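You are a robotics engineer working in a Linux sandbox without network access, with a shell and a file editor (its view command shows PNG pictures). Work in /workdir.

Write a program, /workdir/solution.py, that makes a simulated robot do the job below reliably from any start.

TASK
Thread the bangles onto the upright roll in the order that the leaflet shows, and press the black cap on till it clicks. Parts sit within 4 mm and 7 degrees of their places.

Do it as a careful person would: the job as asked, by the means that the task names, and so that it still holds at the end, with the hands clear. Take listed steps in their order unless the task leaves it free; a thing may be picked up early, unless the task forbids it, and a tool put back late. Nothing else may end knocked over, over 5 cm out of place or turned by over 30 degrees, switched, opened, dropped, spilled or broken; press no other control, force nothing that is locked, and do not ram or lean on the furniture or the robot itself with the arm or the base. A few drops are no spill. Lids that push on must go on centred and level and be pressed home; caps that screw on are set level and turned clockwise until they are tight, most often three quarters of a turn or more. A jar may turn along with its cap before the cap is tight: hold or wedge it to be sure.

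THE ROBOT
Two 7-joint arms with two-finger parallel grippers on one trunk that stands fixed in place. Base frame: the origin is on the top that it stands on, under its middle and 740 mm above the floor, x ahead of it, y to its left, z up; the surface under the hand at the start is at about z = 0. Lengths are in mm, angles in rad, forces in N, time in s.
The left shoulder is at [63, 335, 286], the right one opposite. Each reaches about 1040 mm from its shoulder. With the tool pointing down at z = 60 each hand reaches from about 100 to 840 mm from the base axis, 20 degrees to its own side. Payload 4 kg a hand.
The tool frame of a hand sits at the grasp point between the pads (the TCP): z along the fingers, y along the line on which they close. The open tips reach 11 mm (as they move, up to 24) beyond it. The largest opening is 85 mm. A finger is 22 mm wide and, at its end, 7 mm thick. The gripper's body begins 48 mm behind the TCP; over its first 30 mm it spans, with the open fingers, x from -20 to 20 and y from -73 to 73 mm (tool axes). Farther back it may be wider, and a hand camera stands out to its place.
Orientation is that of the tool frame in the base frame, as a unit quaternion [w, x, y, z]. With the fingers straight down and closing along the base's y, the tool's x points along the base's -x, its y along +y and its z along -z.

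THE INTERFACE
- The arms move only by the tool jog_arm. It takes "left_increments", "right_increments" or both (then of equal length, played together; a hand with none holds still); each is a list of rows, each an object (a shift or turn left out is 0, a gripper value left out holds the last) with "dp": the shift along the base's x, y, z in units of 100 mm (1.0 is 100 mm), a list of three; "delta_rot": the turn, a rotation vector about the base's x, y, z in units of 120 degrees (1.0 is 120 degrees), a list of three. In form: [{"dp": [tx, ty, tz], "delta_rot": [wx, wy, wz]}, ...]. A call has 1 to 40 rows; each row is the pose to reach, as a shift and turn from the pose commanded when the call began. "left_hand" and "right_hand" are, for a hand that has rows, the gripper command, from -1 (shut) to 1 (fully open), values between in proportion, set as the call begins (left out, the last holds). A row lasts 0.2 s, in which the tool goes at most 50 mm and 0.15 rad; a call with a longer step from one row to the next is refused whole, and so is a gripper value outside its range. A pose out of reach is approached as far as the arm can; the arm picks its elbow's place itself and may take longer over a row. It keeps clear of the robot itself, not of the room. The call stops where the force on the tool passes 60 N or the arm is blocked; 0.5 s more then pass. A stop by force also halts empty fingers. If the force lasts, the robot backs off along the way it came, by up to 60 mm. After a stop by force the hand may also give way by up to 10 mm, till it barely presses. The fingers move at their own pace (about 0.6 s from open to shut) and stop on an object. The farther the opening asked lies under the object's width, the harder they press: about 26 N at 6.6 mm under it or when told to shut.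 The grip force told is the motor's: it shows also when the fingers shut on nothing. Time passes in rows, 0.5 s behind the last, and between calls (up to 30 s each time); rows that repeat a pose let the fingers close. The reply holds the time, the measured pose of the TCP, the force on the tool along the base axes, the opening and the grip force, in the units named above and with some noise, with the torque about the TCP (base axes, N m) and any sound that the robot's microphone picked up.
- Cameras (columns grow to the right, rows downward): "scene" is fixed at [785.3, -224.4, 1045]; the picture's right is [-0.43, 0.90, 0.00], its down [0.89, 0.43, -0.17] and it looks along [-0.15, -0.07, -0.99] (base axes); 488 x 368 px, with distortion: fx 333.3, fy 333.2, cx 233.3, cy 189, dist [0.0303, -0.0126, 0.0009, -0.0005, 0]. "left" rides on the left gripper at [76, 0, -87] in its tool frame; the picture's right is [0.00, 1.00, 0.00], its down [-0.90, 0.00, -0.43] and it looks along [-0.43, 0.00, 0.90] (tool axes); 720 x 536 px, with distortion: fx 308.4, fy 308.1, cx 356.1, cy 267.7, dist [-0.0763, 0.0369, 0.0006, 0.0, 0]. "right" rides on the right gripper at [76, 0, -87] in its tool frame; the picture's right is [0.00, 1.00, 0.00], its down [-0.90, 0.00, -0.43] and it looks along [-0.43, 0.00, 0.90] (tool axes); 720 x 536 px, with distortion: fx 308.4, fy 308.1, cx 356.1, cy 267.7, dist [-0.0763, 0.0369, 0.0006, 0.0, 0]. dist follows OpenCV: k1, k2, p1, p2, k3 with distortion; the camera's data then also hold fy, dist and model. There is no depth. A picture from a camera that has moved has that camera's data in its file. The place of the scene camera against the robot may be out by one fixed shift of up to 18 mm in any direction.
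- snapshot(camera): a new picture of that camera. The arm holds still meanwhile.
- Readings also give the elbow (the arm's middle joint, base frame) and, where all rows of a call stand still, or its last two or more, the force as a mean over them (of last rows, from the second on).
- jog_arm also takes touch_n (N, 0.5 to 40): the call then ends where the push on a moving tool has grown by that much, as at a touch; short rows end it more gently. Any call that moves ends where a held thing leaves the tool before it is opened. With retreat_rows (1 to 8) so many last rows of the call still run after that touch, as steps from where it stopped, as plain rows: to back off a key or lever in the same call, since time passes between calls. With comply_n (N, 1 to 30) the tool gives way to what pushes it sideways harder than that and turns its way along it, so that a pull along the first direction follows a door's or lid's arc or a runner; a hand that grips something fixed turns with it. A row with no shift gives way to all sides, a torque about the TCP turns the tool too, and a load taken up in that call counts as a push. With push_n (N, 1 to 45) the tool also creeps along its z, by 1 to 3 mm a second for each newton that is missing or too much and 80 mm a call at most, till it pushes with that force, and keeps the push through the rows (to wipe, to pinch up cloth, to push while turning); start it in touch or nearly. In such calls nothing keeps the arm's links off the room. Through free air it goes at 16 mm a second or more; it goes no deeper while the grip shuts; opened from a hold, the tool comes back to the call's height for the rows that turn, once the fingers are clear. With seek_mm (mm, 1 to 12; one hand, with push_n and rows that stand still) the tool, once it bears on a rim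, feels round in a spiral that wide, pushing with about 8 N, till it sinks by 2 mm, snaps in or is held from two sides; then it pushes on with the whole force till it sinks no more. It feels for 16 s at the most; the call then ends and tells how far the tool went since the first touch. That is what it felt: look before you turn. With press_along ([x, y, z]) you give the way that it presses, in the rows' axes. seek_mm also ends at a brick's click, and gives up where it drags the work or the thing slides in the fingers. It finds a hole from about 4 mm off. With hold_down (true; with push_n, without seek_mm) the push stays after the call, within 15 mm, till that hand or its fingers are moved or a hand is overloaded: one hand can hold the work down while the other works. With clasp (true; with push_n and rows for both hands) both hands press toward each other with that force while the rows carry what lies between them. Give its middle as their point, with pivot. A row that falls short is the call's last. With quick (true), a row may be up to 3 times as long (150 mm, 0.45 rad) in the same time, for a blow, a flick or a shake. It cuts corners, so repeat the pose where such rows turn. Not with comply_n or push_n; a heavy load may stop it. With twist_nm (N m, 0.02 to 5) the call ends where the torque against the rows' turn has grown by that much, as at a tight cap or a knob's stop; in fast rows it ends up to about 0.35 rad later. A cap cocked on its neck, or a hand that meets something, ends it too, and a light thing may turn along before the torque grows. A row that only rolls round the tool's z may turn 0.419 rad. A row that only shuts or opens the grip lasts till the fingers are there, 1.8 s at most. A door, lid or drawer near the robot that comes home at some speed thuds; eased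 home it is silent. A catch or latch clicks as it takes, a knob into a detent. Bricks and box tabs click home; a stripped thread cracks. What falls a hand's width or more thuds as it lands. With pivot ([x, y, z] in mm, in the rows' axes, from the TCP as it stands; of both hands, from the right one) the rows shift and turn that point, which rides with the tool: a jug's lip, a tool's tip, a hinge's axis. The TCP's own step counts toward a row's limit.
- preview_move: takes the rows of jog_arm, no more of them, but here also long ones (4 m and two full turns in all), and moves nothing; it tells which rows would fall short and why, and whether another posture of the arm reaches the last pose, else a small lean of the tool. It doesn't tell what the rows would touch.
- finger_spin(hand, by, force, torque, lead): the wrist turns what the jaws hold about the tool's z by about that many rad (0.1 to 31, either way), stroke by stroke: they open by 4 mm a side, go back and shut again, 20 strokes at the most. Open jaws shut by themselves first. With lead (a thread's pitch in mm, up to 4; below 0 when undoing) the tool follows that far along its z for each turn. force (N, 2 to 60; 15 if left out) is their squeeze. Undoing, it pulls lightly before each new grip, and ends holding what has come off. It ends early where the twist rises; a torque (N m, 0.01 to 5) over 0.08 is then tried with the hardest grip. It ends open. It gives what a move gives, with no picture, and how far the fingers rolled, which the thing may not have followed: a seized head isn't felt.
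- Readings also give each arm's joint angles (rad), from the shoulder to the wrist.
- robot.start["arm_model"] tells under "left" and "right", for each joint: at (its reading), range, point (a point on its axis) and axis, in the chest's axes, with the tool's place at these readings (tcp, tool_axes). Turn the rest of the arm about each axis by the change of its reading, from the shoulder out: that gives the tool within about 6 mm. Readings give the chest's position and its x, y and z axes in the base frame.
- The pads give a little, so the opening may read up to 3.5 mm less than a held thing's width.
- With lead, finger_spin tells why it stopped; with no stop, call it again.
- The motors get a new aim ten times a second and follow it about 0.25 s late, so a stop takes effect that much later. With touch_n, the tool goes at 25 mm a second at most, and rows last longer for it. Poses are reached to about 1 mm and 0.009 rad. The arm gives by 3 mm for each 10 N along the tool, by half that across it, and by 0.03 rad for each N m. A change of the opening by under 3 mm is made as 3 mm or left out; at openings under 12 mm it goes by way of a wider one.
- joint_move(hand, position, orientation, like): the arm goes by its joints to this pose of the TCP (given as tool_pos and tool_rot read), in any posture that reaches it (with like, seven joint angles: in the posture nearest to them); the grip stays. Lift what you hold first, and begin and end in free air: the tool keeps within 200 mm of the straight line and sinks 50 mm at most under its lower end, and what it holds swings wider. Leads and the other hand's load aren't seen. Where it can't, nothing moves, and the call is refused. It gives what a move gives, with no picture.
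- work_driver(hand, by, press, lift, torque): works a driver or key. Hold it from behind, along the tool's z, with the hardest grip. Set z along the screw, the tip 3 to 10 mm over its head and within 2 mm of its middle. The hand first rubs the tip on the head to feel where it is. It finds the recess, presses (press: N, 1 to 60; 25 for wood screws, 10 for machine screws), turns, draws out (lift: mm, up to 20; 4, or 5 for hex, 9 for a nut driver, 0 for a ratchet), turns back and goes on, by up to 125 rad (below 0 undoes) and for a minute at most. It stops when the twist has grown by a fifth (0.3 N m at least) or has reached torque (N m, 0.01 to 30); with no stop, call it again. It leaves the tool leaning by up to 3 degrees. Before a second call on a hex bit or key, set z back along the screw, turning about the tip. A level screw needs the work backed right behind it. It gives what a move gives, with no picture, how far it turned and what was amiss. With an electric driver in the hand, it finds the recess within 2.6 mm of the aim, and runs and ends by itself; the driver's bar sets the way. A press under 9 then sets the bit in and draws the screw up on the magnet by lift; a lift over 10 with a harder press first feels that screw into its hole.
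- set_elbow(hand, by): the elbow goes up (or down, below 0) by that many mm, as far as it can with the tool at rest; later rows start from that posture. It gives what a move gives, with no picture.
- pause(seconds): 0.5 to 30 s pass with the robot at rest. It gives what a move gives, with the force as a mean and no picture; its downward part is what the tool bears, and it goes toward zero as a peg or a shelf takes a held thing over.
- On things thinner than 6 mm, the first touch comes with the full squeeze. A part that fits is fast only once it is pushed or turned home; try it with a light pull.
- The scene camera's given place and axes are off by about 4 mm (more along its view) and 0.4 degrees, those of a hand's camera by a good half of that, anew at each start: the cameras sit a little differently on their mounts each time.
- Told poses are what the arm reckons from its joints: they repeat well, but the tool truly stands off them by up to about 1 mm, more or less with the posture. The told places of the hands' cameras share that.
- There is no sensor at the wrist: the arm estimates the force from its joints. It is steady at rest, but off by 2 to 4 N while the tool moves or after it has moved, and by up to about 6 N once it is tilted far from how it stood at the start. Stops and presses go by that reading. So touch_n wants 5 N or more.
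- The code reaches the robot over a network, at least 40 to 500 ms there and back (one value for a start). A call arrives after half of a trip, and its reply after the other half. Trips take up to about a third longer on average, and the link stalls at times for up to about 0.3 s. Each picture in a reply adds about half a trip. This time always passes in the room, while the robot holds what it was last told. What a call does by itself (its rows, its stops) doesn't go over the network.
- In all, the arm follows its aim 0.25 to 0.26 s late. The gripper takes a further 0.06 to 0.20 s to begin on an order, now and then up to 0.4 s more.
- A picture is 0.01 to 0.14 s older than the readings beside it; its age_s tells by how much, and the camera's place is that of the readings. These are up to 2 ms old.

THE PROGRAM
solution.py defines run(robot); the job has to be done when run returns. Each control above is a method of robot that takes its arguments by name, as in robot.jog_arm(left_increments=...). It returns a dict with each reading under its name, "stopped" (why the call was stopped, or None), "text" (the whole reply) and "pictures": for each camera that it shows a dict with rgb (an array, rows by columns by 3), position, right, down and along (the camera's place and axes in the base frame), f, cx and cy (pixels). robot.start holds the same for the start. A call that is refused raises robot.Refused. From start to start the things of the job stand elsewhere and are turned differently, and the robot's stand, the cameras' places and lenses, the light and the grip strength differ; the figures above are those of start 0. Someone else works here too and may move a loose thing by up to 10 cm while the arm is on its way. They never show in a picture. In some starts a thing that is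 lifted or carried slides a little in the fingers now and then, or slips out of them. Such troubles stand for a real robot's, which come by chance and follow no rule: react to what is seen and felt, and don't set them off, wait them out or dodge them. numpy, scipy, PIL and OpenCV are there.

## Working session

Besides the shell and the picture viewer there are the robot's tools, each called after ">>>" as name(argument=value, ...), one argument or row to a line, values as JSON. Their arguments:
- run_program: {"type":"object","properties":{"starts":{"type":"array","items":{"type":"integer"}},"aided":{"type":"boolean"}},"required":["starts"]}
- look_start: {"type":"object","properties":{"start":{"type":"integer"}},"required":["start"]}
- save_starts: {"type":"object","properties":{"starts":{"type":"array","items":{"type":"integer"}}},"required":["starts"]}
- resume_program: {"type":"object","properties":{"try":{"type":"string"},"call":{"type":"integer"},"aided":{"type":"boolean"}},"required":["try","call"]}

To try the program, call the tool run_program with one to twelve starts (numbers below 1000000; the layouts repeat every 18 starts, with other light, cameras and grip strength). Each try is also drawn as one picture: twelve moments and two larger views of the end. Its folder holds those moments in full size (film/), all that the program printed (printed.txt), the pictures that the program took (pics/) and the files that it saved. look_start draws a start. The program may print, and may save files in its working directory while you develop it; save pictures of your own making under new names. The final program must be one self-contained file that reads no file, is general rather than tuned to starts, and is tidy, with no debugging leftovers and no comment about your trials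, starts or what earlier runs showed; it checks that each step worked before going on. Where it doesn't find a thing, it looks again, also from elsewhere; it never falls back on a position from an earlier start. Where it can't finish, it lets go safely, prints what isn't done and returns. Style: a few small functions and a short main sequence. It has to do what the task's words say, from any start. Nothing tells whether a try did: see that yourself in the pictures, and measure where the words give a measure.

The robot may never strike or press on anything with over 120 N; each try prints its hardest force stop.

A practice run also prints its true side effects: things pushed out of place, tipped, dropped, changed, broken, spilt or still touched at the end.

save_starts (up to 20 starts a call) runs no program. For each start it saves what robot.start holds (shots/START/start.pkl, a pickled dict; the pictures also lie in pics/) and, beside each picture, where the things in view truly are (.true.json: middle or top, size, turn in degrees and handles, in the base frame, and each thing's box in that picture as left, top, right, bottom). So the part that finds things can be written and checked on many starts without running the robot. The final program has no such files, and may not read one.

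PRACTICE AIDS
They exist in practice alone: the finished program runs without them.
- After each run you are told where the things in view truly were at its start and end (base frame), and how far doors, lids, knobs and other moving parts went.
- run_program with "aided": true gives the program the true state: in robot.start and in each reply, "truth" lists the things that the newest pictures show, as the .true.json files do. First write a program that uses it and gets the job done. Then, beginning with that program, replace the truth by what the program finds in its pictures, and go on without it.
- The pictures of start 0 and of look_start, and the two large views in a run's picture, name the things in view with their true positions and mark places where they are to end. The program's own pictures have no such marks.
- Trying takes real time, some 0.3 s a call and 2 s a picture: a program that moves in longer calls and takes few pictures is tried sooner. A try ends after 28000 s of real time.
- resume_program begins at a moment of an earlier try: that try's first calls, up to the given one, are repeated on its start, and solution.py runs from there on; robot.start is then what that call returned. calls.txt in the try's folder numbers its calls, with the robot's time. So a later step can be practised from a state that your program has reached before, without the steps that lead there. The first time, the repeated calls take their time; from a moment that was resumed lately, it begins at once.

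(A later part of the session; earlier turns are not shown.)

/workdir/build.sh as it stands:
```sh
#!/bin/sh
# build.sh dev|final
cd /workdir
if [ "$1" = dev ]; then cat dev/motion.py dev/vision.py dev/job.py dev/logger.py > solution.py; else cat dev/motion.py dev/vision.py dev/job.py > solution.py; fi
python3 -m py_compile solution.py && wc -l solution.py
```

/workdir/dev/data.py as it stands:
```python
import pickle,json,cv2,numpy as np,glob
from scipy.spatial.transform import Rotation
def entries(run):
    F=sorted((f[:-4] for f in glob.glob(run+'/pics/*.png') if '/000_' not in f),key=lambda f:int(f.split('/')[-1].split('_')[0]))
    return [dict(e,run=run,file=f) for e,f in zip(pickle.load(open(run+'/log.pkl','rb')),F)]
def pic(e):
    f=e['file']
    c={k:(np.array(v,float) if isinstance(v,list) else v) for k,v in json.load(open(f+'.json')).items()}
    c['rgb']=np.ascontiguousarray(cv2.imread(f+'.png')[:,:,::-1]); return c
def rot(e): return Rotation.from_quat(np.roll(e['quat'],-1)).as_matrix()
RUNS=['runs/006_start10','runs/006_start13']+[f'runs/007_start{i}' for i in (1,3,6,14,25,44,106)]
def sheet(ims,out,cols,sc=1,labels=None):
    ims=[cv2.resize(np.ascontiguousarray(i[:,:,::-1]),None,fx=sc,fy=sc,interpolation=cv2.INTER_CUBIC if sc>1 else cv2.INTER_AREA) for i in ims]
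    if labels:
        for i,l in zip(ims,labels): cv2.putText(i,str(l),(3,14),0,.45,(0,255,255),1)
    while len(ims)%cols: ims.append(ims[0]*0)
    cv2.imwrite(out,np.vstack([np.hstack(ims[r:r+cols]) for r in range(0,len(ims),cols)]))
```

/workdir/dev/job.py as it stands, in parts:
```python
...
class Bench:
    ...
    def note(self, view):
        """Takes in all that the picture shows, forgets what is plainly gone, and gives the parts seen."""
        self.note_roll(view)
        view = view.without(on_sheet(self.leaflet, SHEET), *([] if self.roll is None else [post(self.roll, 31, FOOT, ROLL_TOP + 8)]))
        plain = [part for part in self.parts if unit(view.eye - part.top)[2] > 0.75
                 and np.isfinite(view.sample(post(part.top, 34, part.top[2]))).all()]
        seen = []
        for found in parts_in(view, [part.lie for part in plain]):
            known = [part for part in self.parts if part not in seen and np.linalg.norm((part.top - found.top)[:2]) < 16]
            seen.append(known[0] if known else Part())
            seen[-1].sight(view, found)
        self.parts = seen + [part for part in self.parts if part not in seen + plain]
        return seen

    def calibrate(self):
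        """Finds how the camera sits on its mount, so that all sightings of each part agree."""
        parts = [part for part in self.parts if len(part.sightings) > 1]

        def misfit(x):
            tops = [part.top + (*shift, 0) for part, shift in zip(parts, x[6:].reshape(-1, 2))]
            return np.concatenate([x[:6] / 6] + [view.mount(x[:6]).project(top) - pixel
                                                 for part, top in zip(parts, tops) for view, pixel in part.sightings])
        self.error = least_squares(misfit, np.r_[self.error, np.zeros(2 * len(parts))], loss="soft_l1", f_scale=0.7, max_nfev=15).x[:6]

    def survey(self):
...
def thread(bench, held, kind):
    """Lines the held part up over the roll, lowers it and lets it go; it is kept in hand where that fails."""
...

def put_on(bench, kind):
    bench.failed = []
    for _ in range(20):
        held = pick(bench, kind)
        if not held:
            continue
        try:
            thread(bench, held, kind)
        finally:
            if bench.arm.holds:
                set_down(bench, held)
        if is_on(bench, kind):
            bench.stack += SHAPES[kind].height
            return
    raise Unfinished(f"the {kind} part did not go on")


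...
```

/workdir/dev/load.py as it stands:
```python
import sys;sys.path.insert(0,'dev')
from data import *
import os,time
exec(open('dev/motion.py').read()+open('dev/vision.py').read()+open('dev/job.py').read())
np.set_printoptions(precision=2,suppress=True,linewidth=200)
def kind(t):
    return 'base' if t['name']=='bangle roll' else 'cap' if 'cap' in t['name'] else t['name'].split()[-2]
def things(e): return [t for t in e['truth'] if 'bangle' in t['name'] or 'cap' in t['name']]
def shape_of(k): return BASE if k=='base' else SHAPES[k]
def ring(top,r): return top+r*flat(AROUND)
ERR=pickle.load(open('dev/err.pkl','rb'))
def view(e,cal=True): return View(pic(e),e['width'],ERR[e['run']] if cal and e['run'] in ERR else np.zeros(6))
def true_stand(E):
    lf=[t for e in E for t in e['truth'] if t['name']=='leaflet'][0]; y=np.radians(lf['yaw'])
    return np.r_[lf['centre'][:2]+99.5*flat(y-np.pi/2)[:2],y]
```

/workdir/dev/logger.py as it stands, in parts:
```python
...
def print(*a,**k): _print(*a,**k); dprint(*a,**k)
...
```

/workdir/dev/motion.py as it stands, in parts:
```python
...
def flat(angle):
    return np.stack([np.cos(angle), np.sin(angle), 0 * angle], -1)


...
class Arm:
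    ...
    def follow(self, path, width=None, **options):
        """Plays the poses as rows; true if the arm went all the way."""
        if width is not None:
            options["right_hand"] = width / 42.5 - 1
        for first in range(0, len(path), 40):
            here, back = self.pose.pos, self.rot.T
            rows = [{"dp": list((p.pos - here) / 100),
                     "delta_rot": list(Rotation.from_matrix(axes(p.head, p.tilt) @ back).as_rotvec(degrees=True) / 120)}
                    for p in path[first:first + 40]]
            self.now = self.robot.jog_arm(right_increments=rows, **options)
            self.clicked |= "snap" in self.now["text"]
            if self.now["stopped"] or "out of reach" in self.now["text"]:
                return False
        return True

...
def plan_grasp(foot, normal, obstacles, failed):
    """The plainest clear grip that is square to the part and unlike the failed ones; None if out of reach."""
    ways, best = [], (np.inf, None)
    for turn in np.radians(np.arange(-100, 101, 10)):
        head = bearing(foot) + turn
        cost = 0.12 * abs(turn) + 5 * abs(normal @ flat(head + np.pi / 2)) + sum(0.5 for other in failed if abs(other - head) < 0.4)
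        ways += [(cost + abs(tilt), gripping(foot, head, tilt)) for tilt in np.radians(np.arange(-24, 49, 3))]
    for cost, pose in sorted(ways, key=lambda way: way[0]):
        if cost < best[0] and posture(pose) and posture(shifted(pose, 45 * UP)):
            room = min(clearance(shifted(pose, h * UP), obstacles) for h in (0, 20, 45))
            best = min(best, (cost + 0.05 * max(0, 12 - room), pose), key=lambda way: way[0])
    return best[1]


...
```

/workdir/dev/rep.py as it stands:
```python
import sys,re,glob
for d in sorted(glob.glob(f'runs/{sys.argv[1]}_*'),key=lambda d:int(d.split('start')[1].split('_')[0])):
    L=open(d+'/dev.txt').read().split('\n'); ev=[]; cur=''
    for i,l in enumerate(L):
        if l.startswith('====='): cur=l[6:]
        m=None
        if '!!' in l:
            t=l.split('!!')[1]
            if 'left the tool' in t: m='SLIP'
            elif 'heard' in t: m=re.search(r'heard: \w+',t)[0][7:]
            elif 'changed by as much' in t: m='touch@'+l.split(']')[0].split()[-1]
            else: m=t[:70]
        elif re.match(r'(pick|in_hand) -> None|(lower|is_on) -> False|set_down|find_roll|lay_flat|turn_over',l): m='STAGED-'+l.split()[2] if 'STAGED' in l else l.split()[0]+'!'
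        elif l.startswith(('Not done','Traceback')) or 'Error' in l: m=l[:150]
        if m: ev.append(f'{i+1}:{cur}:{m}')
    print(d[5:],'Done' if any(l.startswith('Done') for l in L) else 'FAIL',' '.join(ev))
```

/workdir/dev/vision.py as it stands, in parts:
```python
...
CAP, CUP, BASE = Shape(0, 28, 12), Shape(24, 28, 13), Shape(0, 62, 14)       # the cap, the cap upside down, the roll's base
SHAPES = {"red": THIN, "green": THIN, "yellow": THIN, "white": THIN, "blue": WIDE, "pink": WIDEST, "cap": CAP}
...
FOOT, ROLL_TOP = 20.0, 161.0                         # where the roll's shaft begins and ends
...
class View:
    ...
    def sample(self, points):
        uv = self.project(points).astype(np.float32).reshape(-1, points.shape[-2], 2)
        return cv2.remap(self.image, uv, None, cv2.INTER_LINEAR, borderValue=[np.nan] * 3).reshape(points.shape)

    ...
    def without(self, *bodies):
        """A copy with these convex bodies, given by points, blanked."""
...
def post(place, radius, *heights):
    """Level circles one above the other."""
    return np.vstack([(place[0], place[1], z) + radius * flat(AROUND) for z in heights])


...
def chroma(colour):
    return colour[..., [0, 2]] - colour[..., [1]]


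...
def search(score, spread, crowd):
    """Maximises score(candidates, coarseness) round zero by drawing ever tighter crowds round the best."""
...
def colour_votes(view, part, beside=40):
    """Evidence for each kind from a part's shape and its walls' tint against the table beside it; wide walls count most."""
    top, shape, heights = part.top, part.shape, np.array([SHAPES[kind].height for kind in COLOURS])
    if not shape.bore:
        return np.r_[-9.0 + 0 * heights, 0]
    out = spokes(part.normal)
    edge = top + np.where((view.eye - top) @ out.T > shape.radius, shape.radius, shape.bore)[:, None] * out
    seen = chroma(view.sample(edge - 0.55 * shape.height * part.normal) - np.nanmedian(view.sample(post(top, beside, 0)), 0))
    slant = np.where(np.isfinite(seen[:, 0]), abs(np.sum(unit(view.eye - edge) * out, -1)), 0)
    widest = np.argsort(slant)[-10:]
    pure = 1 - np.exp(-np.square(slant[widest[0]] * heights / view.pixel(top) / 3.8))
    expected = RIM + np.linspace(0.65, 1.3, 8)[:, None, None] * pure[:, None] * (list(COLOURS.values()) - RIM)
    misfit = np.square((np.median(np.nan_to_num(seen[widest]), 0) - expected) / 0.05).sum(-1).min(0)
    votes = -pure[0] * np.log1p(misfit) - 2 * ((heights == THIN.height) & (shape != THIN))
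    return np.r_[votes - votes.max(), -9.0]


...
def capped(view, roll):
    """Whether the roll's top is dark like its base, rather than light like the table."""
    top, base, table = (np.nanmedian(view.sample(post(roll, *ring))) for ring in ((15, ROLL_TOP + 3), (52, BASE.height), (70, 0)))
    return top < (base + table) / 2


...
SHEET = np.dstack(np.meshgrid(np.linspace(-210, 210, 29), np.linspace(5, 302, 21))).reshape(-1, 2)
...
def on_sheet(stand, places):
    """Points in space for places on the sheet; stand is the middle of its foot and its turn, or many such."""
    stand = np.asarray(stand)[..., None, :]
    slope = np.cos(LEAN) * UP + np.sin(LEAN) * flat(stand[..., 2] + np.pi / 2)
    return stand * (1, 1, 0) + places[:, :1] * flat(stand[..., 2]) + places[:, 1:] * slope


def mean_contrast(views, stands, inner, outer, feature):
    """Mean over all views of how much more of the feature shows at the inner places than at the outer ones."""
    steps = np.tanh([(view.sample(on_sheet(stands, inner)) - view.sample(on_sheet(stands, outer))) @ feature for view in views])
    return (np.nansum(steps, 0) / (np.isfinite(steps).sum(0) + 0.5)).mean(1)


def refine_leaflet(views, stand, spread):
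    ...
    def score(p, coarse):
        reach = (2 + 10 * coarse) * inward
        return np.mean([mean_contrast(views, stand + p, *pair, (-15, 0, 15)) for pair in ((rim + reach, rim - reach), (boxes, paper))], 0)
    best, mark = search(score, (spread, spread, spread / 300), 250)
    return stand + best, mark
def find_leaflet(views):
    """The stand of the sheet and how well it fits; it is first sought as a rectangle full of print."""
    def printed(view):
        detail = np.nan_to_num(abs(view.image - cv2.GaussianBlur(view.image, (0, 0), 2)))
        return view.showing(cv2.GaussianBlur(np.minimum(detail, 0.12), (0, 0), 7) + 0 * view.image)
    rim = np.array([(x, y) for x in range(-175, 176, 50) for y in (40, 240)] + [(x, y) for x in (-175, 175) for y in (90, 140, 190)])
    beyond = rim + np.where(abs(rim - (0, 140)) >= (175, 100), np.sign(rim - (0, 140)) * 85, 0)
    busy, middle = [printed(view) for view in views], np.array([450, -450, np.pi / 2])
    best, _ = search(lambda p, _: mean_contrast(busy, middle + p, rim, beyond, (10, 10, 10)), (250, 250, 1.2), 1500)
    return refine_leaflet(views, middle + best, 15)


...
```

>>> run_program(
  starts=[1017,1018,1019,1020,1021,1022,1023,1024,1025],
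)

```text
start 1017: the program ran to its end; ended at 543 s after 271 calls; force stops 0; side effects: none; picture: runs/022_start1017/film.png
truly, at the start (base frame, mm): bangle roll middle [597.0, -421.0, 81.0], turned 135.0 degrees; wide blue bangle middle [485.0, -217.0, 7.0], turned -4.0 degrees; red bangle middle [817.0, -360.0, 4.0], turned 105.0 degrees; green bangle middle [899.0, -450.0, 4.0], turned -9.0 degrees; yellow bangle middle [531.0, -307.0, 4.0], turned 130.0 degrees; white bangle middle [477.0, -377.0, 4.0], turned 24.0 degrees; red bangle middle [721.0, -317.0, 4.0], turned -4.0 degrees; wide pink bangle middle [332.0, -242.0, 10.0], turned -97.0 degrees; red bangle middle [620.0, -719.0, 4.0], turned -38.0 degrees; white bangle middle [384.0, -338.0, 4.0], turned 75.0 degrees; yellow bangle middle [514.0, -517.0, 4.0], turned -139.0 degrees; green bangle middle [604.0, -230.0, 4.0], turned 148.0 degrees; red bangle middle [411.0, -431.0, 4.0], turned -137.0 degrees; wide blue bangle middle [750.0, -464.0, 7.0], turned 26.0 degrees; black roll cap middle [657.0, -608.0, 7.0], turned -26.0 degrees; leaflet middle [334.0, -567.0, 133.0], turned 134.0 degrees
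truly, at the end (base frame, mm): bangle roll middle [597.0, -421.0, 81.0], turned 135.0 degrees; wide blue bangle middle [597.0, -422.0, 140.0], turned -28.0 degrees; red bangle middle [597.0, -420.0, 38.0], turned 93.0 degrees; green bangle middle [597.0, -421.0, 46.0], turned -10.0 degrees; yellow bangle middle [597.0, -421.0, 113.0], turned 115.0 degrees; white bangle middle [597.0, -420.0, 62.0], turned 1.0 degrees; red bangle middle [597.0, -422.0, 97.0], turned -15.0 degrees; wide pink bangle middle [598.0, -422.0, 83.0], turned -126.0 degrees; red bangle middle [598.0, -422.0, 129.0], turned -13.0 degrees; white bangle middle [597.0, -420.0, 105.0], turned 67.0 degrees; yellow bangle middle [598.0, -421.0, 54.0], turned -128.0 degrees; green bangle middle [598.0, -420.0, 121.0], turned 128.0 degrees; red bangle middle [598.0, -421.0, 69.0], turned -121.0 degrees; wide blue bangle middle [598.0, -422.0, 27.0], turned 22.0 degrees; black roll cap middle [597.0, -421.0, 158.0], turned -10.0 degrees; leaflet middle [334.0, -567.0, 133.0], turned 134.0 degrees
truly, parts that move: air knob turns from 0 (shut) to 90 (open) degrees: 0 at the start, 0 to 0 on the way, 0 at the end
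Done: the bangles are on in the leaflet's order, and the cap has clicked.

start 1018: the program ran to its end; ended at 587 s after 292 calls; force stops 0; side effects: none; picture: runs/022_start1018/film.png
truly, at the start (base frame, mm): bangle roll middle [597.0, -421.0, 81.0], turned 135.0 degrees; wide blue bangle middle [433.0, -244.0, 7.0], turned -175.0 degrees; red bangle middle [740.0, -502.0, 4.0], turned -43.0 degrees; green bangle middle [956.0, -512.0, 4.0], turned -145.0 degrees; yellow bangle middle [648.0, -273.0, 4.0], turned 128.0 degrees; white bangle middle [421.0, -414.0, 4.0], turned -121.0 degrees; red bangle middle [759.0, -382.0, 4.0], turned 135.0 degrees; wide pink bangle middle [527.0, -202.0, 10.0], turned 52.0 degrees; red bangle middle [534.0, -537.0, 4.0], turned -104.0 degrees; white bangle middle [345.0, -294.0, 4.0], turned -73.0 degrees; yellow bangle middle [751.0, -632.0, 4.0], turned -22.0 degrees; green bangle middle [443.0, -119.0, 4.0], turned -131.0 degrees; red bangle middle [518.0, -325.0, 4.0], turned -124.0 degrees; wide blue bangle middle [841.0, -446.0, 7.0], turned 122.0 degrees; black roll cap middle [637.0, -599.0, 7.0], turned -38.0 degrees; leaflet middle [344.0, -575.0, 133.0], turned 134.0 degrees
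truly, at the end (base frame, mm): bangle roll middle [597.0, -421.0, 81.0], turned 135.0 degrees; wide blue bangle middle [598.0, -421.0, 140.0], turned 161.0 degrees; red bangle middle [598.0, -421.0, 129.0], turned -39.0 degrees; yellow bangle middle [598.0, -422.0, 113.0], turned 114.0 degrees; white bangle middle [598.0, -422.0, 62.0], turned -117.0 degrees; red bangle middle [597.0, -422.0, 38.0], turned 130.0 degrees; wide pink bangle middle [598.0, -421.0, 83.0], turned 25.0 degrees; red bangle middle [598.0, -422.0, 97.0], turned -87.0 degrees; white bangle middle [597.0, -421.0, 105.0], turned -89.0 degrees; yellow bangle middle [597.0, -422.0, 54.0], turned -7.0 degrees; green bangle middle [598.0, -421.0, 121.0], turned -170.0 degrees; red bangle middle [598.0, -421.0, 69.0], turned -133.0 degrees; wide blue bangle middle [597.0, -421.0, 27.0], turned 119.0 degrees; black roll cap middle [597.0, -421.0, 158.0], turned -24.0 degrees; leaflet middle [344.0, -575.0, 133.0], turned 134.0 degrees
truly, parts that move: air knob turns from 0 (shut) to 90 (open) degrees: 0 at the start, 0 to 0 on the way, 0 at the end
Done: the bangles are on in the leaflet's order, and the cap has clicked.

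start 1019: the program ran to its end; ended at 540 s after 272 calls; force stops 0; side effects: none; picture: runs/022_start1019/film.png
truly, at the start (base frame, mm): bangle roll middle [587.0, -427.0, 81.0], turned 134.0 degrees; wide blue bangle middle [745.0, -447.0, 7.0], turned 148.0 degrees; red bangle middle [807.0, -388.0, 4.0], turned 38.0 degrees; green bangle middle [897.0, -439.0, 4.0], turned 22.0 degrees; yellow bangle middle [416.0, -112.0, 4.0], turned -126.0 degrees; white bangle middle [558.0, -265.0, 4.0], turned -34.0 degrees; red bangle middle [440.0, -339.0, 4.0], turned -173.0 degrees; wide pink bangle middle [474.0, -496.0, 10.0], turned 142.0 degrees; red bangle middle [591.0, -601.0, 4.0], turned -100.0 degrees; white bangle middle [511.0, -158.0, 4.0], turned -51.0 degrees; yellow bangle middle [719.0, -638.0, 4.0], turned -24.0 degrees; green bangle middle [667.0, -295.0, 4.0], turned 5.0 degrees; red bangle middle [293.0, -316.0, 4.0], turned -50.0 degrees; wide blue bangle middle [691.0, -503.0, 7.0], turned 41.0 degrees; black roll cap middle [821.0, -531.0, 7.0], turned -54.0 degrees; yellow hose plug middle [413.0, 14.0, 7.0], turned -135.0 degrees
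truly, at the end (base frame, mm): bangle roll middle [587.0, -427.0, 81.0], turned 134.0 degrees; wide blue bangle middle [588.0, -427.0, 140.0], turned 147.0 degrees; red bangle middle [586.0, -427.0, 38.0], turned 30.0 degrees; green bangle middle [587.0, -427.0, 46.0], turned 23.0 degrees; yellow bangle middle [588.0, -427.0, 113.0], turned -168.0 degrees; white bangle middle [588.0, -426.0, 105.0], turned -52.0 degrees; red bangle middle [588.0, -426.0, 69.0], turned -177.0 degrees; wide pink bangle middle [588.0, -427.0, 83.0], turned 157.0 degrees; white bangle middle [588.0, -426.0, 62.0], turned -83.0 degrees; green bangle middle [587.0, -427.0, 121.0], turned -2.0 degrees; red bangle middle [587.0, -426.0, 129.0], turned -66.0 degrees; wide blue bangle middle [586.0, -426.0, 27.0], turned 33.0 degrees; black roll cap middle [587.0, -427.0, 158.0], turned -52.0 degrees; leaflet middle [384.0, -662.0, 133.0], turned 141.0 degrees
truly, parts that move: air knob turns from 0 (shut) to 90 (open) degrees: 0 at the start, 0 to 0 on the way, 0 at the end
Done: the bangles are on in the leaflet's order, and the cap has clicked.

start 1020: the program ran to its end; ended at 552 s after 277 calls; force stops 0; side effects: none; picture: runs/022_start1020/film.png
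truly, at the start (base frame, mm): bangle roll middle [604.0, -417.0, 81.0], turned 60.0 degrees; wide blue bangle middle [559.0, -259.0, 7.0], turned -45.0 degrees; red bangle middle [777.0, -338.0, 4.0], turned 98.0 degrees; green bangle middle [715.0, -541.0, 4.0], turned 173.0 degrees; yellow bangle middle [646.0, -211.0, 4.0], turned -20.0 degrees; white bangle middle [705.0, -287.0, 4.0], turned -39.0 degrees; red bangle middle [857.0, -437.0, 4.0], turned 120.0 degrees; wide pink bangle middle [437.0, -473.0, 10.0], turned -13.0 degrees; red bangle middle [757.0, -456.0, 4.0], turned 49.0 degrees; white bangle middle [349.0, -307.0, 4.0], turned 71.0 degrees; yellow bangle middle [787.0, -609.0, 4.0], turned -97.0 degrees; green bangle middle [538.0, -139.0, 4.0], turned 57.0 degrees; red bangle middle [497.0, -349.0, 4.0], turned 44.0 degrees; wide blue bangle middle [641.0, -637.0, 7.0], turned 25.0 degrees; black roll cap middle [525.0, -519.0, 7.0], turned 153.0 degrees; yellow hose plug middle [414.0, 15.0, 7.0], turned -135.0 degrees
truly, at the end (base frame, mm): bangle roll middle [604.0, -417.0, 81.0], turned 60.0 degrees; wide blue bangle middle [603.0, -416.0, 27.0], turned -70.0 degrees; red bangle middle [604.0, -417.0, 69.0], turned 92.0 degrees; green bangle middle [604.0, -417.0, 121.0], turned -178.0 degrees; yellow bangle middle [605.0, -417.0, 54.0], turned -44.0 degrees; white bangle middle [604.0, -418.0, 62.0], turned -51.0 degrees; red bangle middle [605.0, -417.0, 38.0], turned 114.0 degrees; wide pink bangle middle [604.0, -417.0, 83.0], turned 1.0 degrees; red bangle middle [604.0, -416.0, 97.0], turned 49.0 degrees; white bangle middle [604.0, -416.0, 105.0], turned 56.0 degrees; yellow bangle middle [604.0, -416.0, 113.0], turned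 -86.0 degrees; green bangle middle [605.0, -417.0, 46.0], turned 29.0 degrees; red bangle middle [605.0, -416.0, 129.0], turned 26.0 degrees; wide blue bangle middle [605.0, -417.0, 140.0], turned 45.0 degrees; black roll cap middle [604.0, -417.0, 158.0], turned 165.0 degrees; leaflet middle [340.0, -599.0, 133.0], turned 135.0 degrees
truly, parts that move: air knob turns from 0 (shut) to 90 (open) degrees: 0 at the start, 0 to 0 on the way, 0 at the end
Done: the bangles are on in the leaflet's order, and the cap has clicked.

start 1021: the program ran to its end; ended at 616 s after 278 calls; force stops 0; side effects: none; picture: runs/022_start1021/film.png
truly, at the start (base frame, mm): bangle roll middle [570.0, -390.0, 81.0], turned 142.0 degrees; wide blue bangle middle [464.0, -287.0, 7.0], turned -154.0 degrees; red bangle middle [745.0, -445.0, 4.0], turned -133.0 degrees; green bangle middle [849.0, -526.0, 4.0], turned 14.0 degrees; yellow bangle middle [637.0, -188.0, 4.0], turned -12.0 degrees; white bangle middle [345.0, -342.0, 4.0], turned -157.0 degrees; red bangle middle [620.0, -611.0, 4.0], turned 95.0 degrees; wide pink bangle middle [700.0, -333.0, 10.0], turned -21.0 degrees; red bangle middle [703.0, -686.0, 4.0], turned -133.0 degrees; white bangle middle [526.0, -540.0, 4.0], turned 4.0 degrees; yellow bangle middle [748.0, -614.0, 4.0], turned 125.0 degrees; green bangle middle [418.0, -414.0, 4.0], turned -138.0 degrees; red bangle middle [478.0, -86.0, 4.0], turned -128.0 degrees; wide blue bangle middle [617.0, -769.0, 7.0], turned 49.0 degrees; black roll cap middle [694.0, -544.0, 7.0], turned -17.0 degrees; yellow hose plug middle [414.0, 15.0, 7.0], turned -135.0 degrees
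truly, at the end (base frame, mm): bangle roll middle [570.0, -390.0, 81.0], turned 142.0 degrees; wide blue bangle middle [571.0, -390.0, 140.0], turned -167.0 degrees; red bangle middle [571.0, -391.0, 38.0], turned -131.0 degrees; green bangle middle [571.0, -390.0, 46.0], turned 24.0 degrees; yellow bangle middle [571.0, -391.0, 113.0], turned -33.0 degrees; white bangle middle [571.0, -391.0, 105.0], turned -162.0 degrees; red bangle middle [571.0, -391.0, 69.0], turned 117.0 degrees; wide pink bangle middle [571.0, -391.0, 83.0], turned -28.0 degrees; red bangle middle [571.0, -390.0, 97.0], turned -109.0 degrees; white bangle middle [571.0, -389.0, 62.0], turned 25.0 degrees; yellow bangle middle [571.0, -389.0, 54.0], turned 138.0 degrees; green bangle middle [571.0, -391.0, 121.0], turned -131.0 degrees; red bangle middle [571.0, -390.0, 129.0], turned -166.0 degrees; wide blue bangle middle [570.0, -392.0, 27.0], turned 79.0 degrees; black roll cap middle [570.0, -390.0, 158.0], turned -5.0 degrees; leaflet middle [358.0, -610.0, 133.0], turned 138.0 degrees
truly, parts that move: air knob turns from 0 (shut) to 90 (open) degrees: 0 at the start, 0 to 0 on the way, 0 at the end
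Done: the bangles are on in the leaflet's order, and the cap has clicked.

start 1022: the program ran to its end; ended at 590 s after 294 calls; force stops 0; side effects: none; picture: runs/022_start1022/film.png
truly, at the start (base frame, mm): bangle roll middle [571.0, -310.0, 81.0], turned -42.0 degrees; wide blue bangle middle [381.0, -185.0, 7.0], turned -115.0 degrees; red bangle middle [778.0, -408.0, 4.0], turned -128.0 degrees; green bangle middle [871.0, -525.0, 4.0], turned 0.0 degrees; yellow bangle middle [697.0, -363.0, 4.0], turned 12.0 degrees; white bangle middle [414.0, -439.0, 4.0], turned 25.0 degrees; red bangle middle [651.0, -195.0, 4.0], turned 118.0 degrees; wide pink bangle middle [358.0, -320.0, 10.0], turned -172.0 degrees; red bangle middle [653.0, -676.0, 4.0], turned -171.0 degrees; white bangle middle [240.0, -437.0, 4.0], turned -68.0 degrees; yellow bangle middle [742.0, -607.0, 4.0], turned 146.0 degrees; green bangle middle [471.0, -97.0, 4.0], turned 119.0 degrees; red bangle middle [515.0, -491.0, 4.0], turned 11.0 degrees; wide blue bangle middle [670.0, -475.0, 7.0], turned -11.0 degrees; black roll cap middle [546.0, -594.0, 7.0], turned -140.0 degrees; leaflet middle [413.0, -712.0, 133.0], turned 137.0 degrees
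truly, at the end (base frame, mm): bangle roll middle [571.0, -310.0, 81.0], turned -42.0 degrees; wide blue bangle middle [571.0, -310.0, 27.0], turned -141.0 degrees; red bangle middle [572.0, -310.0, 97.0], turned -121.0 degrees; green bangle middle [570.0, -310.0, 121.0], turned 15.0 degrees; yellow bangle middle [572.0, -311.0, 54.0], turned 10.0 degrees; white bangle middle [571.0, -311.0, 62.0], turned 42.0 degrees; red bangle middle [572.0, -310.0, 129.0], turned 105.0 degrees; wide pink bangle middle [571.0, -311.0, 83.0], turned -170.0 degrees; red bangle middle [571.0, -311.0, 69.0], turned -138.0 degrees; white bangle middle [572.0, -310.0, 105.0], turned -35.0 degrees; yellow bangle middle [572.0, -310.0, 113.0], turned 171.0 degrees; green bangle middle [572.0, -311.0, 46.0], turned 90.0 degrees; red bangle middle [572.0, -310.0, 38.0], turned 37.0 degrees; wide blue bangle middle [572.0, -310.0, 140.0], turned 5.0 degrees; black roll cap middle [571.0, -310.0, 158.0], turned -109.0 degrees; leaflet middle [413.0, -712.0, 133.0], turned 137.0 degrees
truly, parts that move: air knob turns from 0 (shut) to 90 (open) degrees: 0 at the start, 0 to 0 on the way, 0 at the end
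Done: the bangles are on in the leaflet's order, and the cap has clicked.

start 1023: the program ran to its end; ended at 616 s after 271 calls; force stops 0; side effects: none; picture: runs/022_start1023/film.png
truly, at the start (base frame, mm): bangle roll middle [597.0, -421.0, 81.0], turned 135.0 degrees; wide blue bangle middle [399.0, -234.0, 7.0], turned -14.0 degrees; red bangle middle [733.0, -452.0, 4.0], turned -113.0 degrees; green bangle middle [788.0, -367.0, 4.0], turned -7.0 degrees; yellow bangle middle [649.0, -237.0, 4.0], turned -139.0 degrees; white bangle middle [531.0, -124.0, 4.0], turned 75.0 degrees; red bangle middle [687.0, -325.0, 4.0], turned -105.0 degrees; wide pink bangle middle [440.0, -321.0, 10.0], turned 133.0 degrees; red bangle middle [669.0, -592.0, 4.0], turned 173.0 degrees; white bangle middle [336.0, -303.0, 4.0], turned -101.0 degrees; yellow bangle middle [851.0, -464.0, 4.0], turned 2.0 degrees; green bangle middle [470.0, -503.0, 4.0], turned 42.0 degrees; red bangle middle [558.0, -304.0, 4.0], turned 34.0 degrees; wide blue bangle middle [545.0, -552.0, 7.0], turned -142.0 degrees; black roll cap middle [793.0, -557.0, 7.0], turned -65.0 degrees; leaflet middle [317.0, -594.0, 133.0], turned 133.0 degrees
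truly, at the end (base frame, mm): bangle roll middle [597.0, -421.0, 81.0], turned 135.0 degrees; wide blue bangle middle [597.0, -421.0, 27.0], turned -44.0 degrees; red bangle middle [597.0, -421.0, 97.0], turned -111.0 degrees; green bangle middle [598.0, -420.0, 46.0], turned -16.0 degrees; yellow bangle middle [596.0, -420.0, 113.0], turned -156.0 degrees; white bangle middle [596.0, -420.0, 105.0], turned 42.0 degrees; red bangle middle [598.0, -420.0, 38.0], turned -112.0 degrees; wide pink bangle middle [596.0, -421.0, 83.0], turned 119.0 degrees; red bangle middle [596.0, -420.0, 129.0], turned -174.0 degrees; white bangle middle [597.0, -420.0, 62.0], turned -113.0 degrees; yellow bangle middle [598.0, -421.0, 54.0], turned 2.0 degrees; green bangle middle [596.0, -420.0, 121.0], turned 55.0 degrees; red bangle middle [597.0, -421.0, 69.0], turned 24.0 degrees; wide blue bangle middle [598.0, -422.0, 140.0], turned -128.0 degrees; black roll cap middle [597.0, -421.0, 158.0], turned -56.0 degrees; leaflet middle [317.0, -594.0, 133.0], turned 133.0 degrees
truly, parts that move: air knob turns from 0 (shut) to 90 (open) degrees: 0 at the start, 0 to 0 on the way, 0 at the end
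Done: the bangles are on in the leaflet's order, and the cap has clicked.

start 1024: the program ran to its end; ended at 628 s after 313 calls; force stops 0; side effects: none; picture: runs/022_start1024/film.png
truly, at the start (base frame, mm): bangle roll middle [601.0, -423.0, 81.0], turned 136.0 degrees; wide blue bangle middle [485.0, -338.0, 7.0], turned -81.0 degrees; red bangle middle [636.0, -287.0, 4.0], turned 34.0 degrees; green bangle middle [605.0, -589.0, 4.0], turned 30.0 degrees; yellow bangle middle [400.0, -392.0, 4.0], turned 120.0 degrees; white bangle middle [288.0, -318.0, 4.0], turned -174.0 degrees; red bangle middle [720.0, -353.0, 4.0], turned -4.0 degrees; wide pink bangle middle [463.0, -46.0, 10.0], turned -113.0 degrees; red bangle middle [738.0, -599.0, 4.0], turned -122.0 degrees; white bangle middle [325.0, -177.0, 4.0], turned -108.0 degrees; yellow bangle middle [749.0, -470.0, 4.0], turned 146.0 degrees; green bangle middle [447.0, -216.0, 4.0], turned -38.0 degrees; red bangle middle [512.0, -555.0, 4.0], turned 17.0 degrees; wide blue bangle middle [672.0, -526.0, 7.0], turned -7.0 degrees; black roll cap middle [887.0, -519.0, 7.0], turned -20.0 degrees; leaflet middle [417.0, -688.0, 133.0], turned 132.0 degrees
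truly, at the end (base frame, mm): bangle roll middle [601.0, -423.0, 81.0], turned 136.0 degrees; wide blue bangle middle [602.0, -423.0, 140.0], turned -89.0 degrees; red bangle middle [601.0, -422.0, 97.0], turned 22.0 degrees; green bangle middle [601.0, -424.0, 46.0], turned 39.0 degrees; yellow bangle middle [601.0, -423.0, 113.0], turned 120.0 degrees; white bangle middle [601.0, -423.0, 62.0], turned 173.0 degrees; red bangle middle [602.0, -422.0, 129.0], turned -32.0 degrees; wide pink bangle middle [602.0, -423.0, 83.0], turned -154.0 degrees; red bangle middle [600.0, -423.0, 38.0], turned -112.0 degrees; white bangle middle [601.0, -423.0, 105.0], turned -133.0 degrees; yellow bangle middle [601.0, -424.0, 54.0], turned 148.0 degrees; green bangle middle [602.0, -423.0, 121.0], turned -65.0 degrees; red bangle middle [602.0, -422.0, 69.0], turned 33.0 degrees; wide blue bangle middle [602.0, -423.0, 27.0], turned 5.0 degrees; black roll cap middle [601.0, -423.0, 158.0], turned -82.0 degrees; leaflet middle [417.0, -688.0, 133.0], turned 132.0 degrees
truly, parts that move: air knob turns from 0 (shut) to 90 (open) degrees: 0 at the start, 0 to 0 on the way, 0 at the end
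Done: the bangles are on in the leaflet's order, and the cap has clicked.

start 1025: the program ran to its end; ended at 602 s after 283 calls; force stops 0; side effects: none; picture: runs/022_start1025/film.png
truly, at the start (base frame, mm): bangle roll middle [605.0, -424.0, 81.0], turned 135.0 degrees; wide blue bangle middle [512.0, -151.0, 7.0], turned 151.0 degrees; red bangle middle [766.0, -296.0, 4.0], turned -40.0 degrees; green bangle middle [897.0, -473.0, 4.0], turned -74.0 degrees; yellow bangle middle [501.0, -310.0, 4.0], turned 169.0 degrees; white bangle middle [689.0, -347.0, 4.0], turned 38.0 degrees; red bangle middle [551.0, -570.0, 4.0], turned 6.0 degrees; wide pink bangle middle [416.0, -108.0, 10.0], turned 17.0 degrees; red bangle middle [645.0, -746.0, 4.0], turned -154.0 degrees; white bangle middle [376.0, -243.0, 4.0], turned 66.0 degrees; yellow bangle middle [668.0, -542.0, 4.0], turned -3.0 degrees; green bangle middle [632.0, -216.0, 4.0], turned 92.0 degrees; red bangle middle [447.0, -455.0, 4.0], turned 79.0 degrees; wide blue bangle middle [765.0, -437.0, 7.0], turned 172.0 degrees; black roll cap middle [811.0, -541.0, 7.0], turned 5.0 degrees; leaflet middle [355.0, -630.0, 133.0], turned 143.0 degrees
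truly, at the end (base frame, mm): bangle roll middle [605.0, -424.0, 81.0], turned 134.0 degrees; wide blue bangle middle [605.0, -422.0, 27.0], turned 119.0 degrees; red bangle middle [606.0, -424.0, 38.0], turned -50.0 degrees; green bangle middle [605.0, -425.0, 46.0], turned -72.0 degrees; yellow bangle middle [606.0, -424.0, 54.0], turned 162.0 degrees; white bangle middle [605.0, -424.0, 62.0], turned 27.0 degrees; red bangle middle [606.0, -424.0, 97.0], turned 21.0 degrees; wide pink bangle middle [606.0, -424.0, 83.0], turned -21.0 degrees; red bangle middle [606.0, -424.0, 129.0], turned -129.0 degrees; white bangle middle [604.0, -424.0, 105.0], turned 41.0 degrees; yellow bangle middle [605.0, -424.0, 113.0], turned 6.0 degrees; green bangle middle [606.0, -423.0, 121.0], turned 70.0 degrees; red bangle middle [606.0, -424.0, 69.0], turned 90.0 degrees; wide blue bangle middle [606.0, -424.0, 140.0], turned 170.0 degrees; black roll cap middle [605.0, -424.0, 158.0], turned 13.0 degrees; leaflet middle [355.0, -630.0, 133.0], turned 143.0 degrees
truly, parts that move: air knob turns from 0 (shut) to 90 (open) degrees: 0 at the start, 0 to 0 on the way, 0 at the end
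Done: the bangles are on in the leaflet's order, and the cap has clicked.
```

```bash
cd /workdir; python3 dev/rep.py 022 | cut -c1-330; ./build.sh final; cp solution.py dev/solution_good3.py; python3 -m pyflakes solution.py 2>&1 | head; awk '{ if (length($0)>130) n++ } END {print n" lines over 130"}' solution.py; awk '{print length($0)}' solution.py | sort -n | tail -3; grep -n "open(\|truth\|print(" solution.py
```

```text
022_start1017 Done 533:cap:snap
022_start1018 Done 128:green:find_roll! 131:green:in_hand! 139:green:set_down! 146:green:is_on! 574:cap:snap
022_start1019 Done 534:cap:snap
022_start1020 Done 119:green:pick! 546:cap:snap
022_start1021 Done 84:red:pick! 547:cap:snap
022_start1022 Done 571:cap:snap
022_start1023 Done 60:blue:thud 533:cap:snap
022_start1024 Done 60:blue:thud 189:white:pick! 310:red:SLIP 317:red:is_on! 366:white:pick! 559:cap:in_hand! 567:cap:set_down! 573:cap:is_on! 616:cap:snap
022_start1025 Done 86:red:SLIP 93:red:is_on! 557:cap:snap
894 solution.py
python3.13: No module named pyflakes
6 lines over 130
133
135
138
891:        print("Done: the bangles are on in the leaflet's order, and the cap has clicked.")
893:        print(f"Not done: {trouble}. Still to go on: {', '.join(left) or 'nothing, but the cap is not pressed home'}.")
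```

View /workdir/runs/022_start1022/film.png

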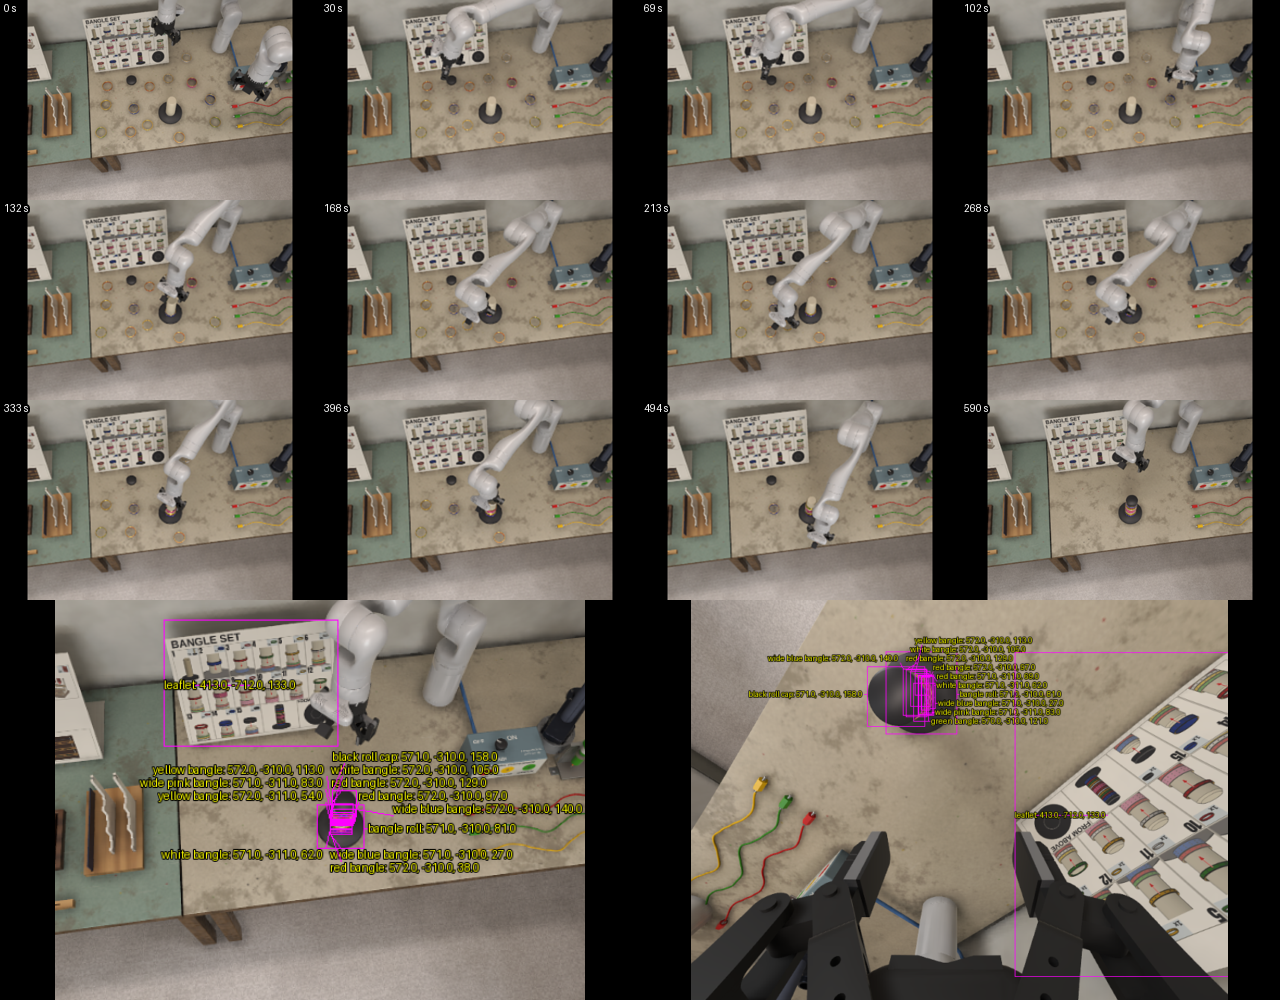

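```bash
cd /workdir && sed -n '116,133p' runs/022_start1018/dev.txt | cut -c1-150; echo; sed -n '552,562p' runs/022_start1024/dev.txt | cut -c1-150; grep -c "in_hand" runs/022_start1022/dev.txt; cat > /tmp/h5.py <<'E'
exec(open('dev/load.py').read())
import re
ims=[]
for run in ('runs/022_start1018','runs/022_start1024'):
    t=open(run+'/dev.txt').read(); m=re.search(r'#(\d+) PIC (\d+) thread.*\nin_hand -> None',t)
    e=[e for e in entries(run) if e['n']==int(m[1])][0]
    ims.append(pic(e)['rgb'][60:536,130:590])
cv2.imwrite('v/inhand2.png',np.hstack(ims)[...,::-1])
E
OMP_NUM_THREADS=1 python3 /tmp/h5.py
```

```text
leaning_near -> None 
  #59 jog_a t138.4 [ 947.7 -512.3   63.2] F [-1.1  2.6  1.9] w 68.7
  #60 jog_a t140.8 [ 948.4 -511.8   24.1] F [-0.2 -1.2  1.1] w 68.7
  #61 jog_a t141.9 [ 948.9 -511.6   25.2] F [-0.9  0.4  1.9] w 55.8
pick -> Fit([-6.4  0.4 16.9] n[ 62.9   0.2 -77.7] s0.45) 
  #62 jog_a t146.2 [ 595.2 -416.2  215.7] F [-0.6 -2.4 -1. ] w 55.8
  #63 PIC 21 thread put_on run
in_hand -> Fit([-6.4  1.  19.2] n[ 67.    3.5 -74.1] s0.45) 
note_roll -> False 
  #64 jog_a t150.7 [ 595.1 -416.3  289.5] F [ 1.9 -1.3  0.5] w 55.8
  #65 PIC 22 seek find_roll thread
note_roll -> True 
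find_roll -> None 
  #66 jog_a t154.8 [ 594.3 -413.2  217.6] F [-0.1 -1.9  0.3] w 55.8
  #67 PIC 23 thread put_on run
in_hand -> None 
  #68 jog_a t158.3 [ 477.8 -471.7   54.6] F [ 0.6 -0.5  1.3] w 55.8
  #69 jog_a t160.3 [ 478.  -471.6   26.3] F [0.2 0.8 1.7] w 55.8

upturned_near -> None 
  #271 jog_a t556.4 [ 884.6 -520.    64.4] F [0.9 1.3 1.1] w 69.1
  #272 jog_a t558.8 [ 884.5 -519.6   24.5] F [0.2 1.2 0.7] w 69.1
  #273 jog_a t560.0 [ 884.6 -519.8   24.9] F [0.3 1.  1. ] w 55.7
pick -> Fit([-4.   0.  12.4] n[ 45.   -0.1 -89.3] s0.58) 
  #274 jog_a t564.1 [ 599.7 -422.8  215.6] F [ 0.6  1.4 -0.8] w 55.7
  #275 PIC 83 thread put_on run
in_hand -> None 
  #276 jog_a t568.1 [ 561.5 -310.4   55. ] F [ 2.3  0.4 -0.4] w 55.7
  #277 jog_a t570.1 [ 561.5 -310.5   24.8] F [1.  0.  1.2] w 55.7
  #278 jog_a t571.5 [ 561.5 -310.5   24.8] F [1.  0.  1.4] w 69.6
14
```

View /workdir/v/inhand2.png

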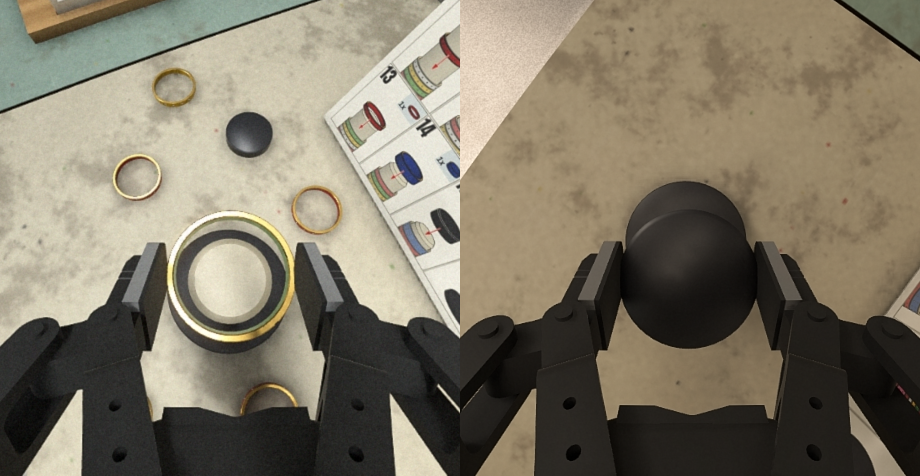

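```bash
cd /workdir && python3 - <<'E'
def sub(p,*pairs):
    s=open(p).read()
    for a,b in pairs:
        assert s.count(a)==1,(p,a)
        s=s.replace(a,b)
    open(p,'w').write(s)
sub('dev/motion.py',('''            if self.now["stopped"] or''','''            if "left the tool" in self.now["text"]:
                print("A part slipped out of the fingers.")
            if self.now["stopped"] or'''),
('''        cost = 0.12 * abs(turn) + 5 * abs(normal @ flat(head + np.pi / 2)) + sum(0.5 for other in failed if abs(other - head) < 0.4)
''','''        repeats = sum(abs(other - head) < 0.4 for other in failed)
        cost = 0.12 * abs(turn) + 5 * abs(normal @ flat(head + np.pi / 2)) + 0.5 * repeats
'''))
sub('dev/vision.py',('''    seen = chroma(view.sample(edge - 0.55 * shape.height * part.normal) - np.nanmedian(view.sample(post(top, beside, 0)), 0))
''','''    table = np.nanmedian(view.sample(post(top, beside, 0)), 0)
    seen = chroma(view.sample(edge - 0.55 * shape.height * part.normal) - table)
'''),
('''    top, base, table = (np.nanmedian(view.sample(post(roll, *ring))) for ring in ((15, ROLL_TOP + 3), (52, BASE.height), (70, 0)))
''','''    circles = (15, ROLL_TOP + 3), (52, BASE.height), (70, 0)
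    top, base, table = (np.nanmedian(view.sample(post(roll, *circle))) for circle in circles)
'''),
('''        return np.mean([mean_contrast(views, stand + p, *pair, (-15, 0, 15)) for pair in ((rim + reach, rim - reach), (boxes, paper))], 0)
''','''        pairs = (rim + reach, rim - reach), (boxes, paper)
        return np.mean([mean_contrast(views, stand + p, *pair, (-15, 0, 15)) for pair in pairs], 0)
'''),
('''    rim = np.array([(x, y) for x in range(-175, 176, 50) for y in (40, 240)] + [(x, y) for x in (-175, 175) for y in (90, 140, 190)])
''','''    rim = np.array([(x, y) for x in range(-175, 176, 50) for y in (40, 240)]
                   + [(x, y) for x in (-175, 175) for y in (90, 140, 190)])
'''))
sub('dev/job.py',('''        self.error = least_squares(misfit, np.r_[self.error, np.zeros(2 * len(parts))], loss="soft_l1", f_scale=0.7, max_nfev=15).x[:6]
''','''        start = np.r_[self.error, np.zeros(2 * len(parts))]
        self.error = least_squares(misfit, start, loss="soft_l1", f_scale=0.7, max_nfev=15).x[:6]
'''),
('''        view = view.without(on_sheet(self.leaflet, SHEET), *([] if self.roll is None else [post(self.roll, 31, FOOT, ROLL_TOP + 8)]))
''','''        shaft = [] if self.roll is None else [post(self.roll, 31, FOOT, ROLL_TOP + 8)]
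        view = view.without(on_sheet(self.leaflet, SHEET), *shaft)
'''),
('''def put_on(bench, kind):
''','''def put_on(bench, kind):
    """Picks a part of that kind and threads it, again and again until it is seen on the roll."""
'''),
('''            bench.stack += SHAPES[kind].height
            return
''','''            bench.stack += SHAPES[kind].height
            return
        print(f"The {kind} part is not on the roll; it is taken up again.")
'''))
E
./build.sh final; awk 'length($0)>125 {print NR": "length($0)}' solution.py | tr '\n' ' '; python3 - <<'E'
import ast,re
s=open('/workdir/solution.py').read(); t=ast.parse(s)
names=[n.name for n in ast.walk(t) if isinstance(n,(ast.FunctionDef,ast.ClassDef))]+[x.id for n in t.body if isinstance(n,ast.Assign) for tg in n.targets for x in ast.walk(tg) if isinstance(x,ast.Name)]
print('unused:',[n for n in names if len(re.findall(r'\b'+n+r'\b',s))<2])
print('longest:',sorted(((n.end_lineno-n.lineno+1,n.name) for n in ast.walk(t) if isinstance(n,ast.FunctionDef)),reverse=True)[:5])
E
cp solution.py dev/solution_good3.py
```

```text
905 solution.py
411: 126 448: 128 496: 127 497: 129 641: 133 unused: ['run']
longest: [(25, 'turn_over'), (22, 'press_cap'), (21, 'thread'), (18, 'survey'), (17, 'put_on')]
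```

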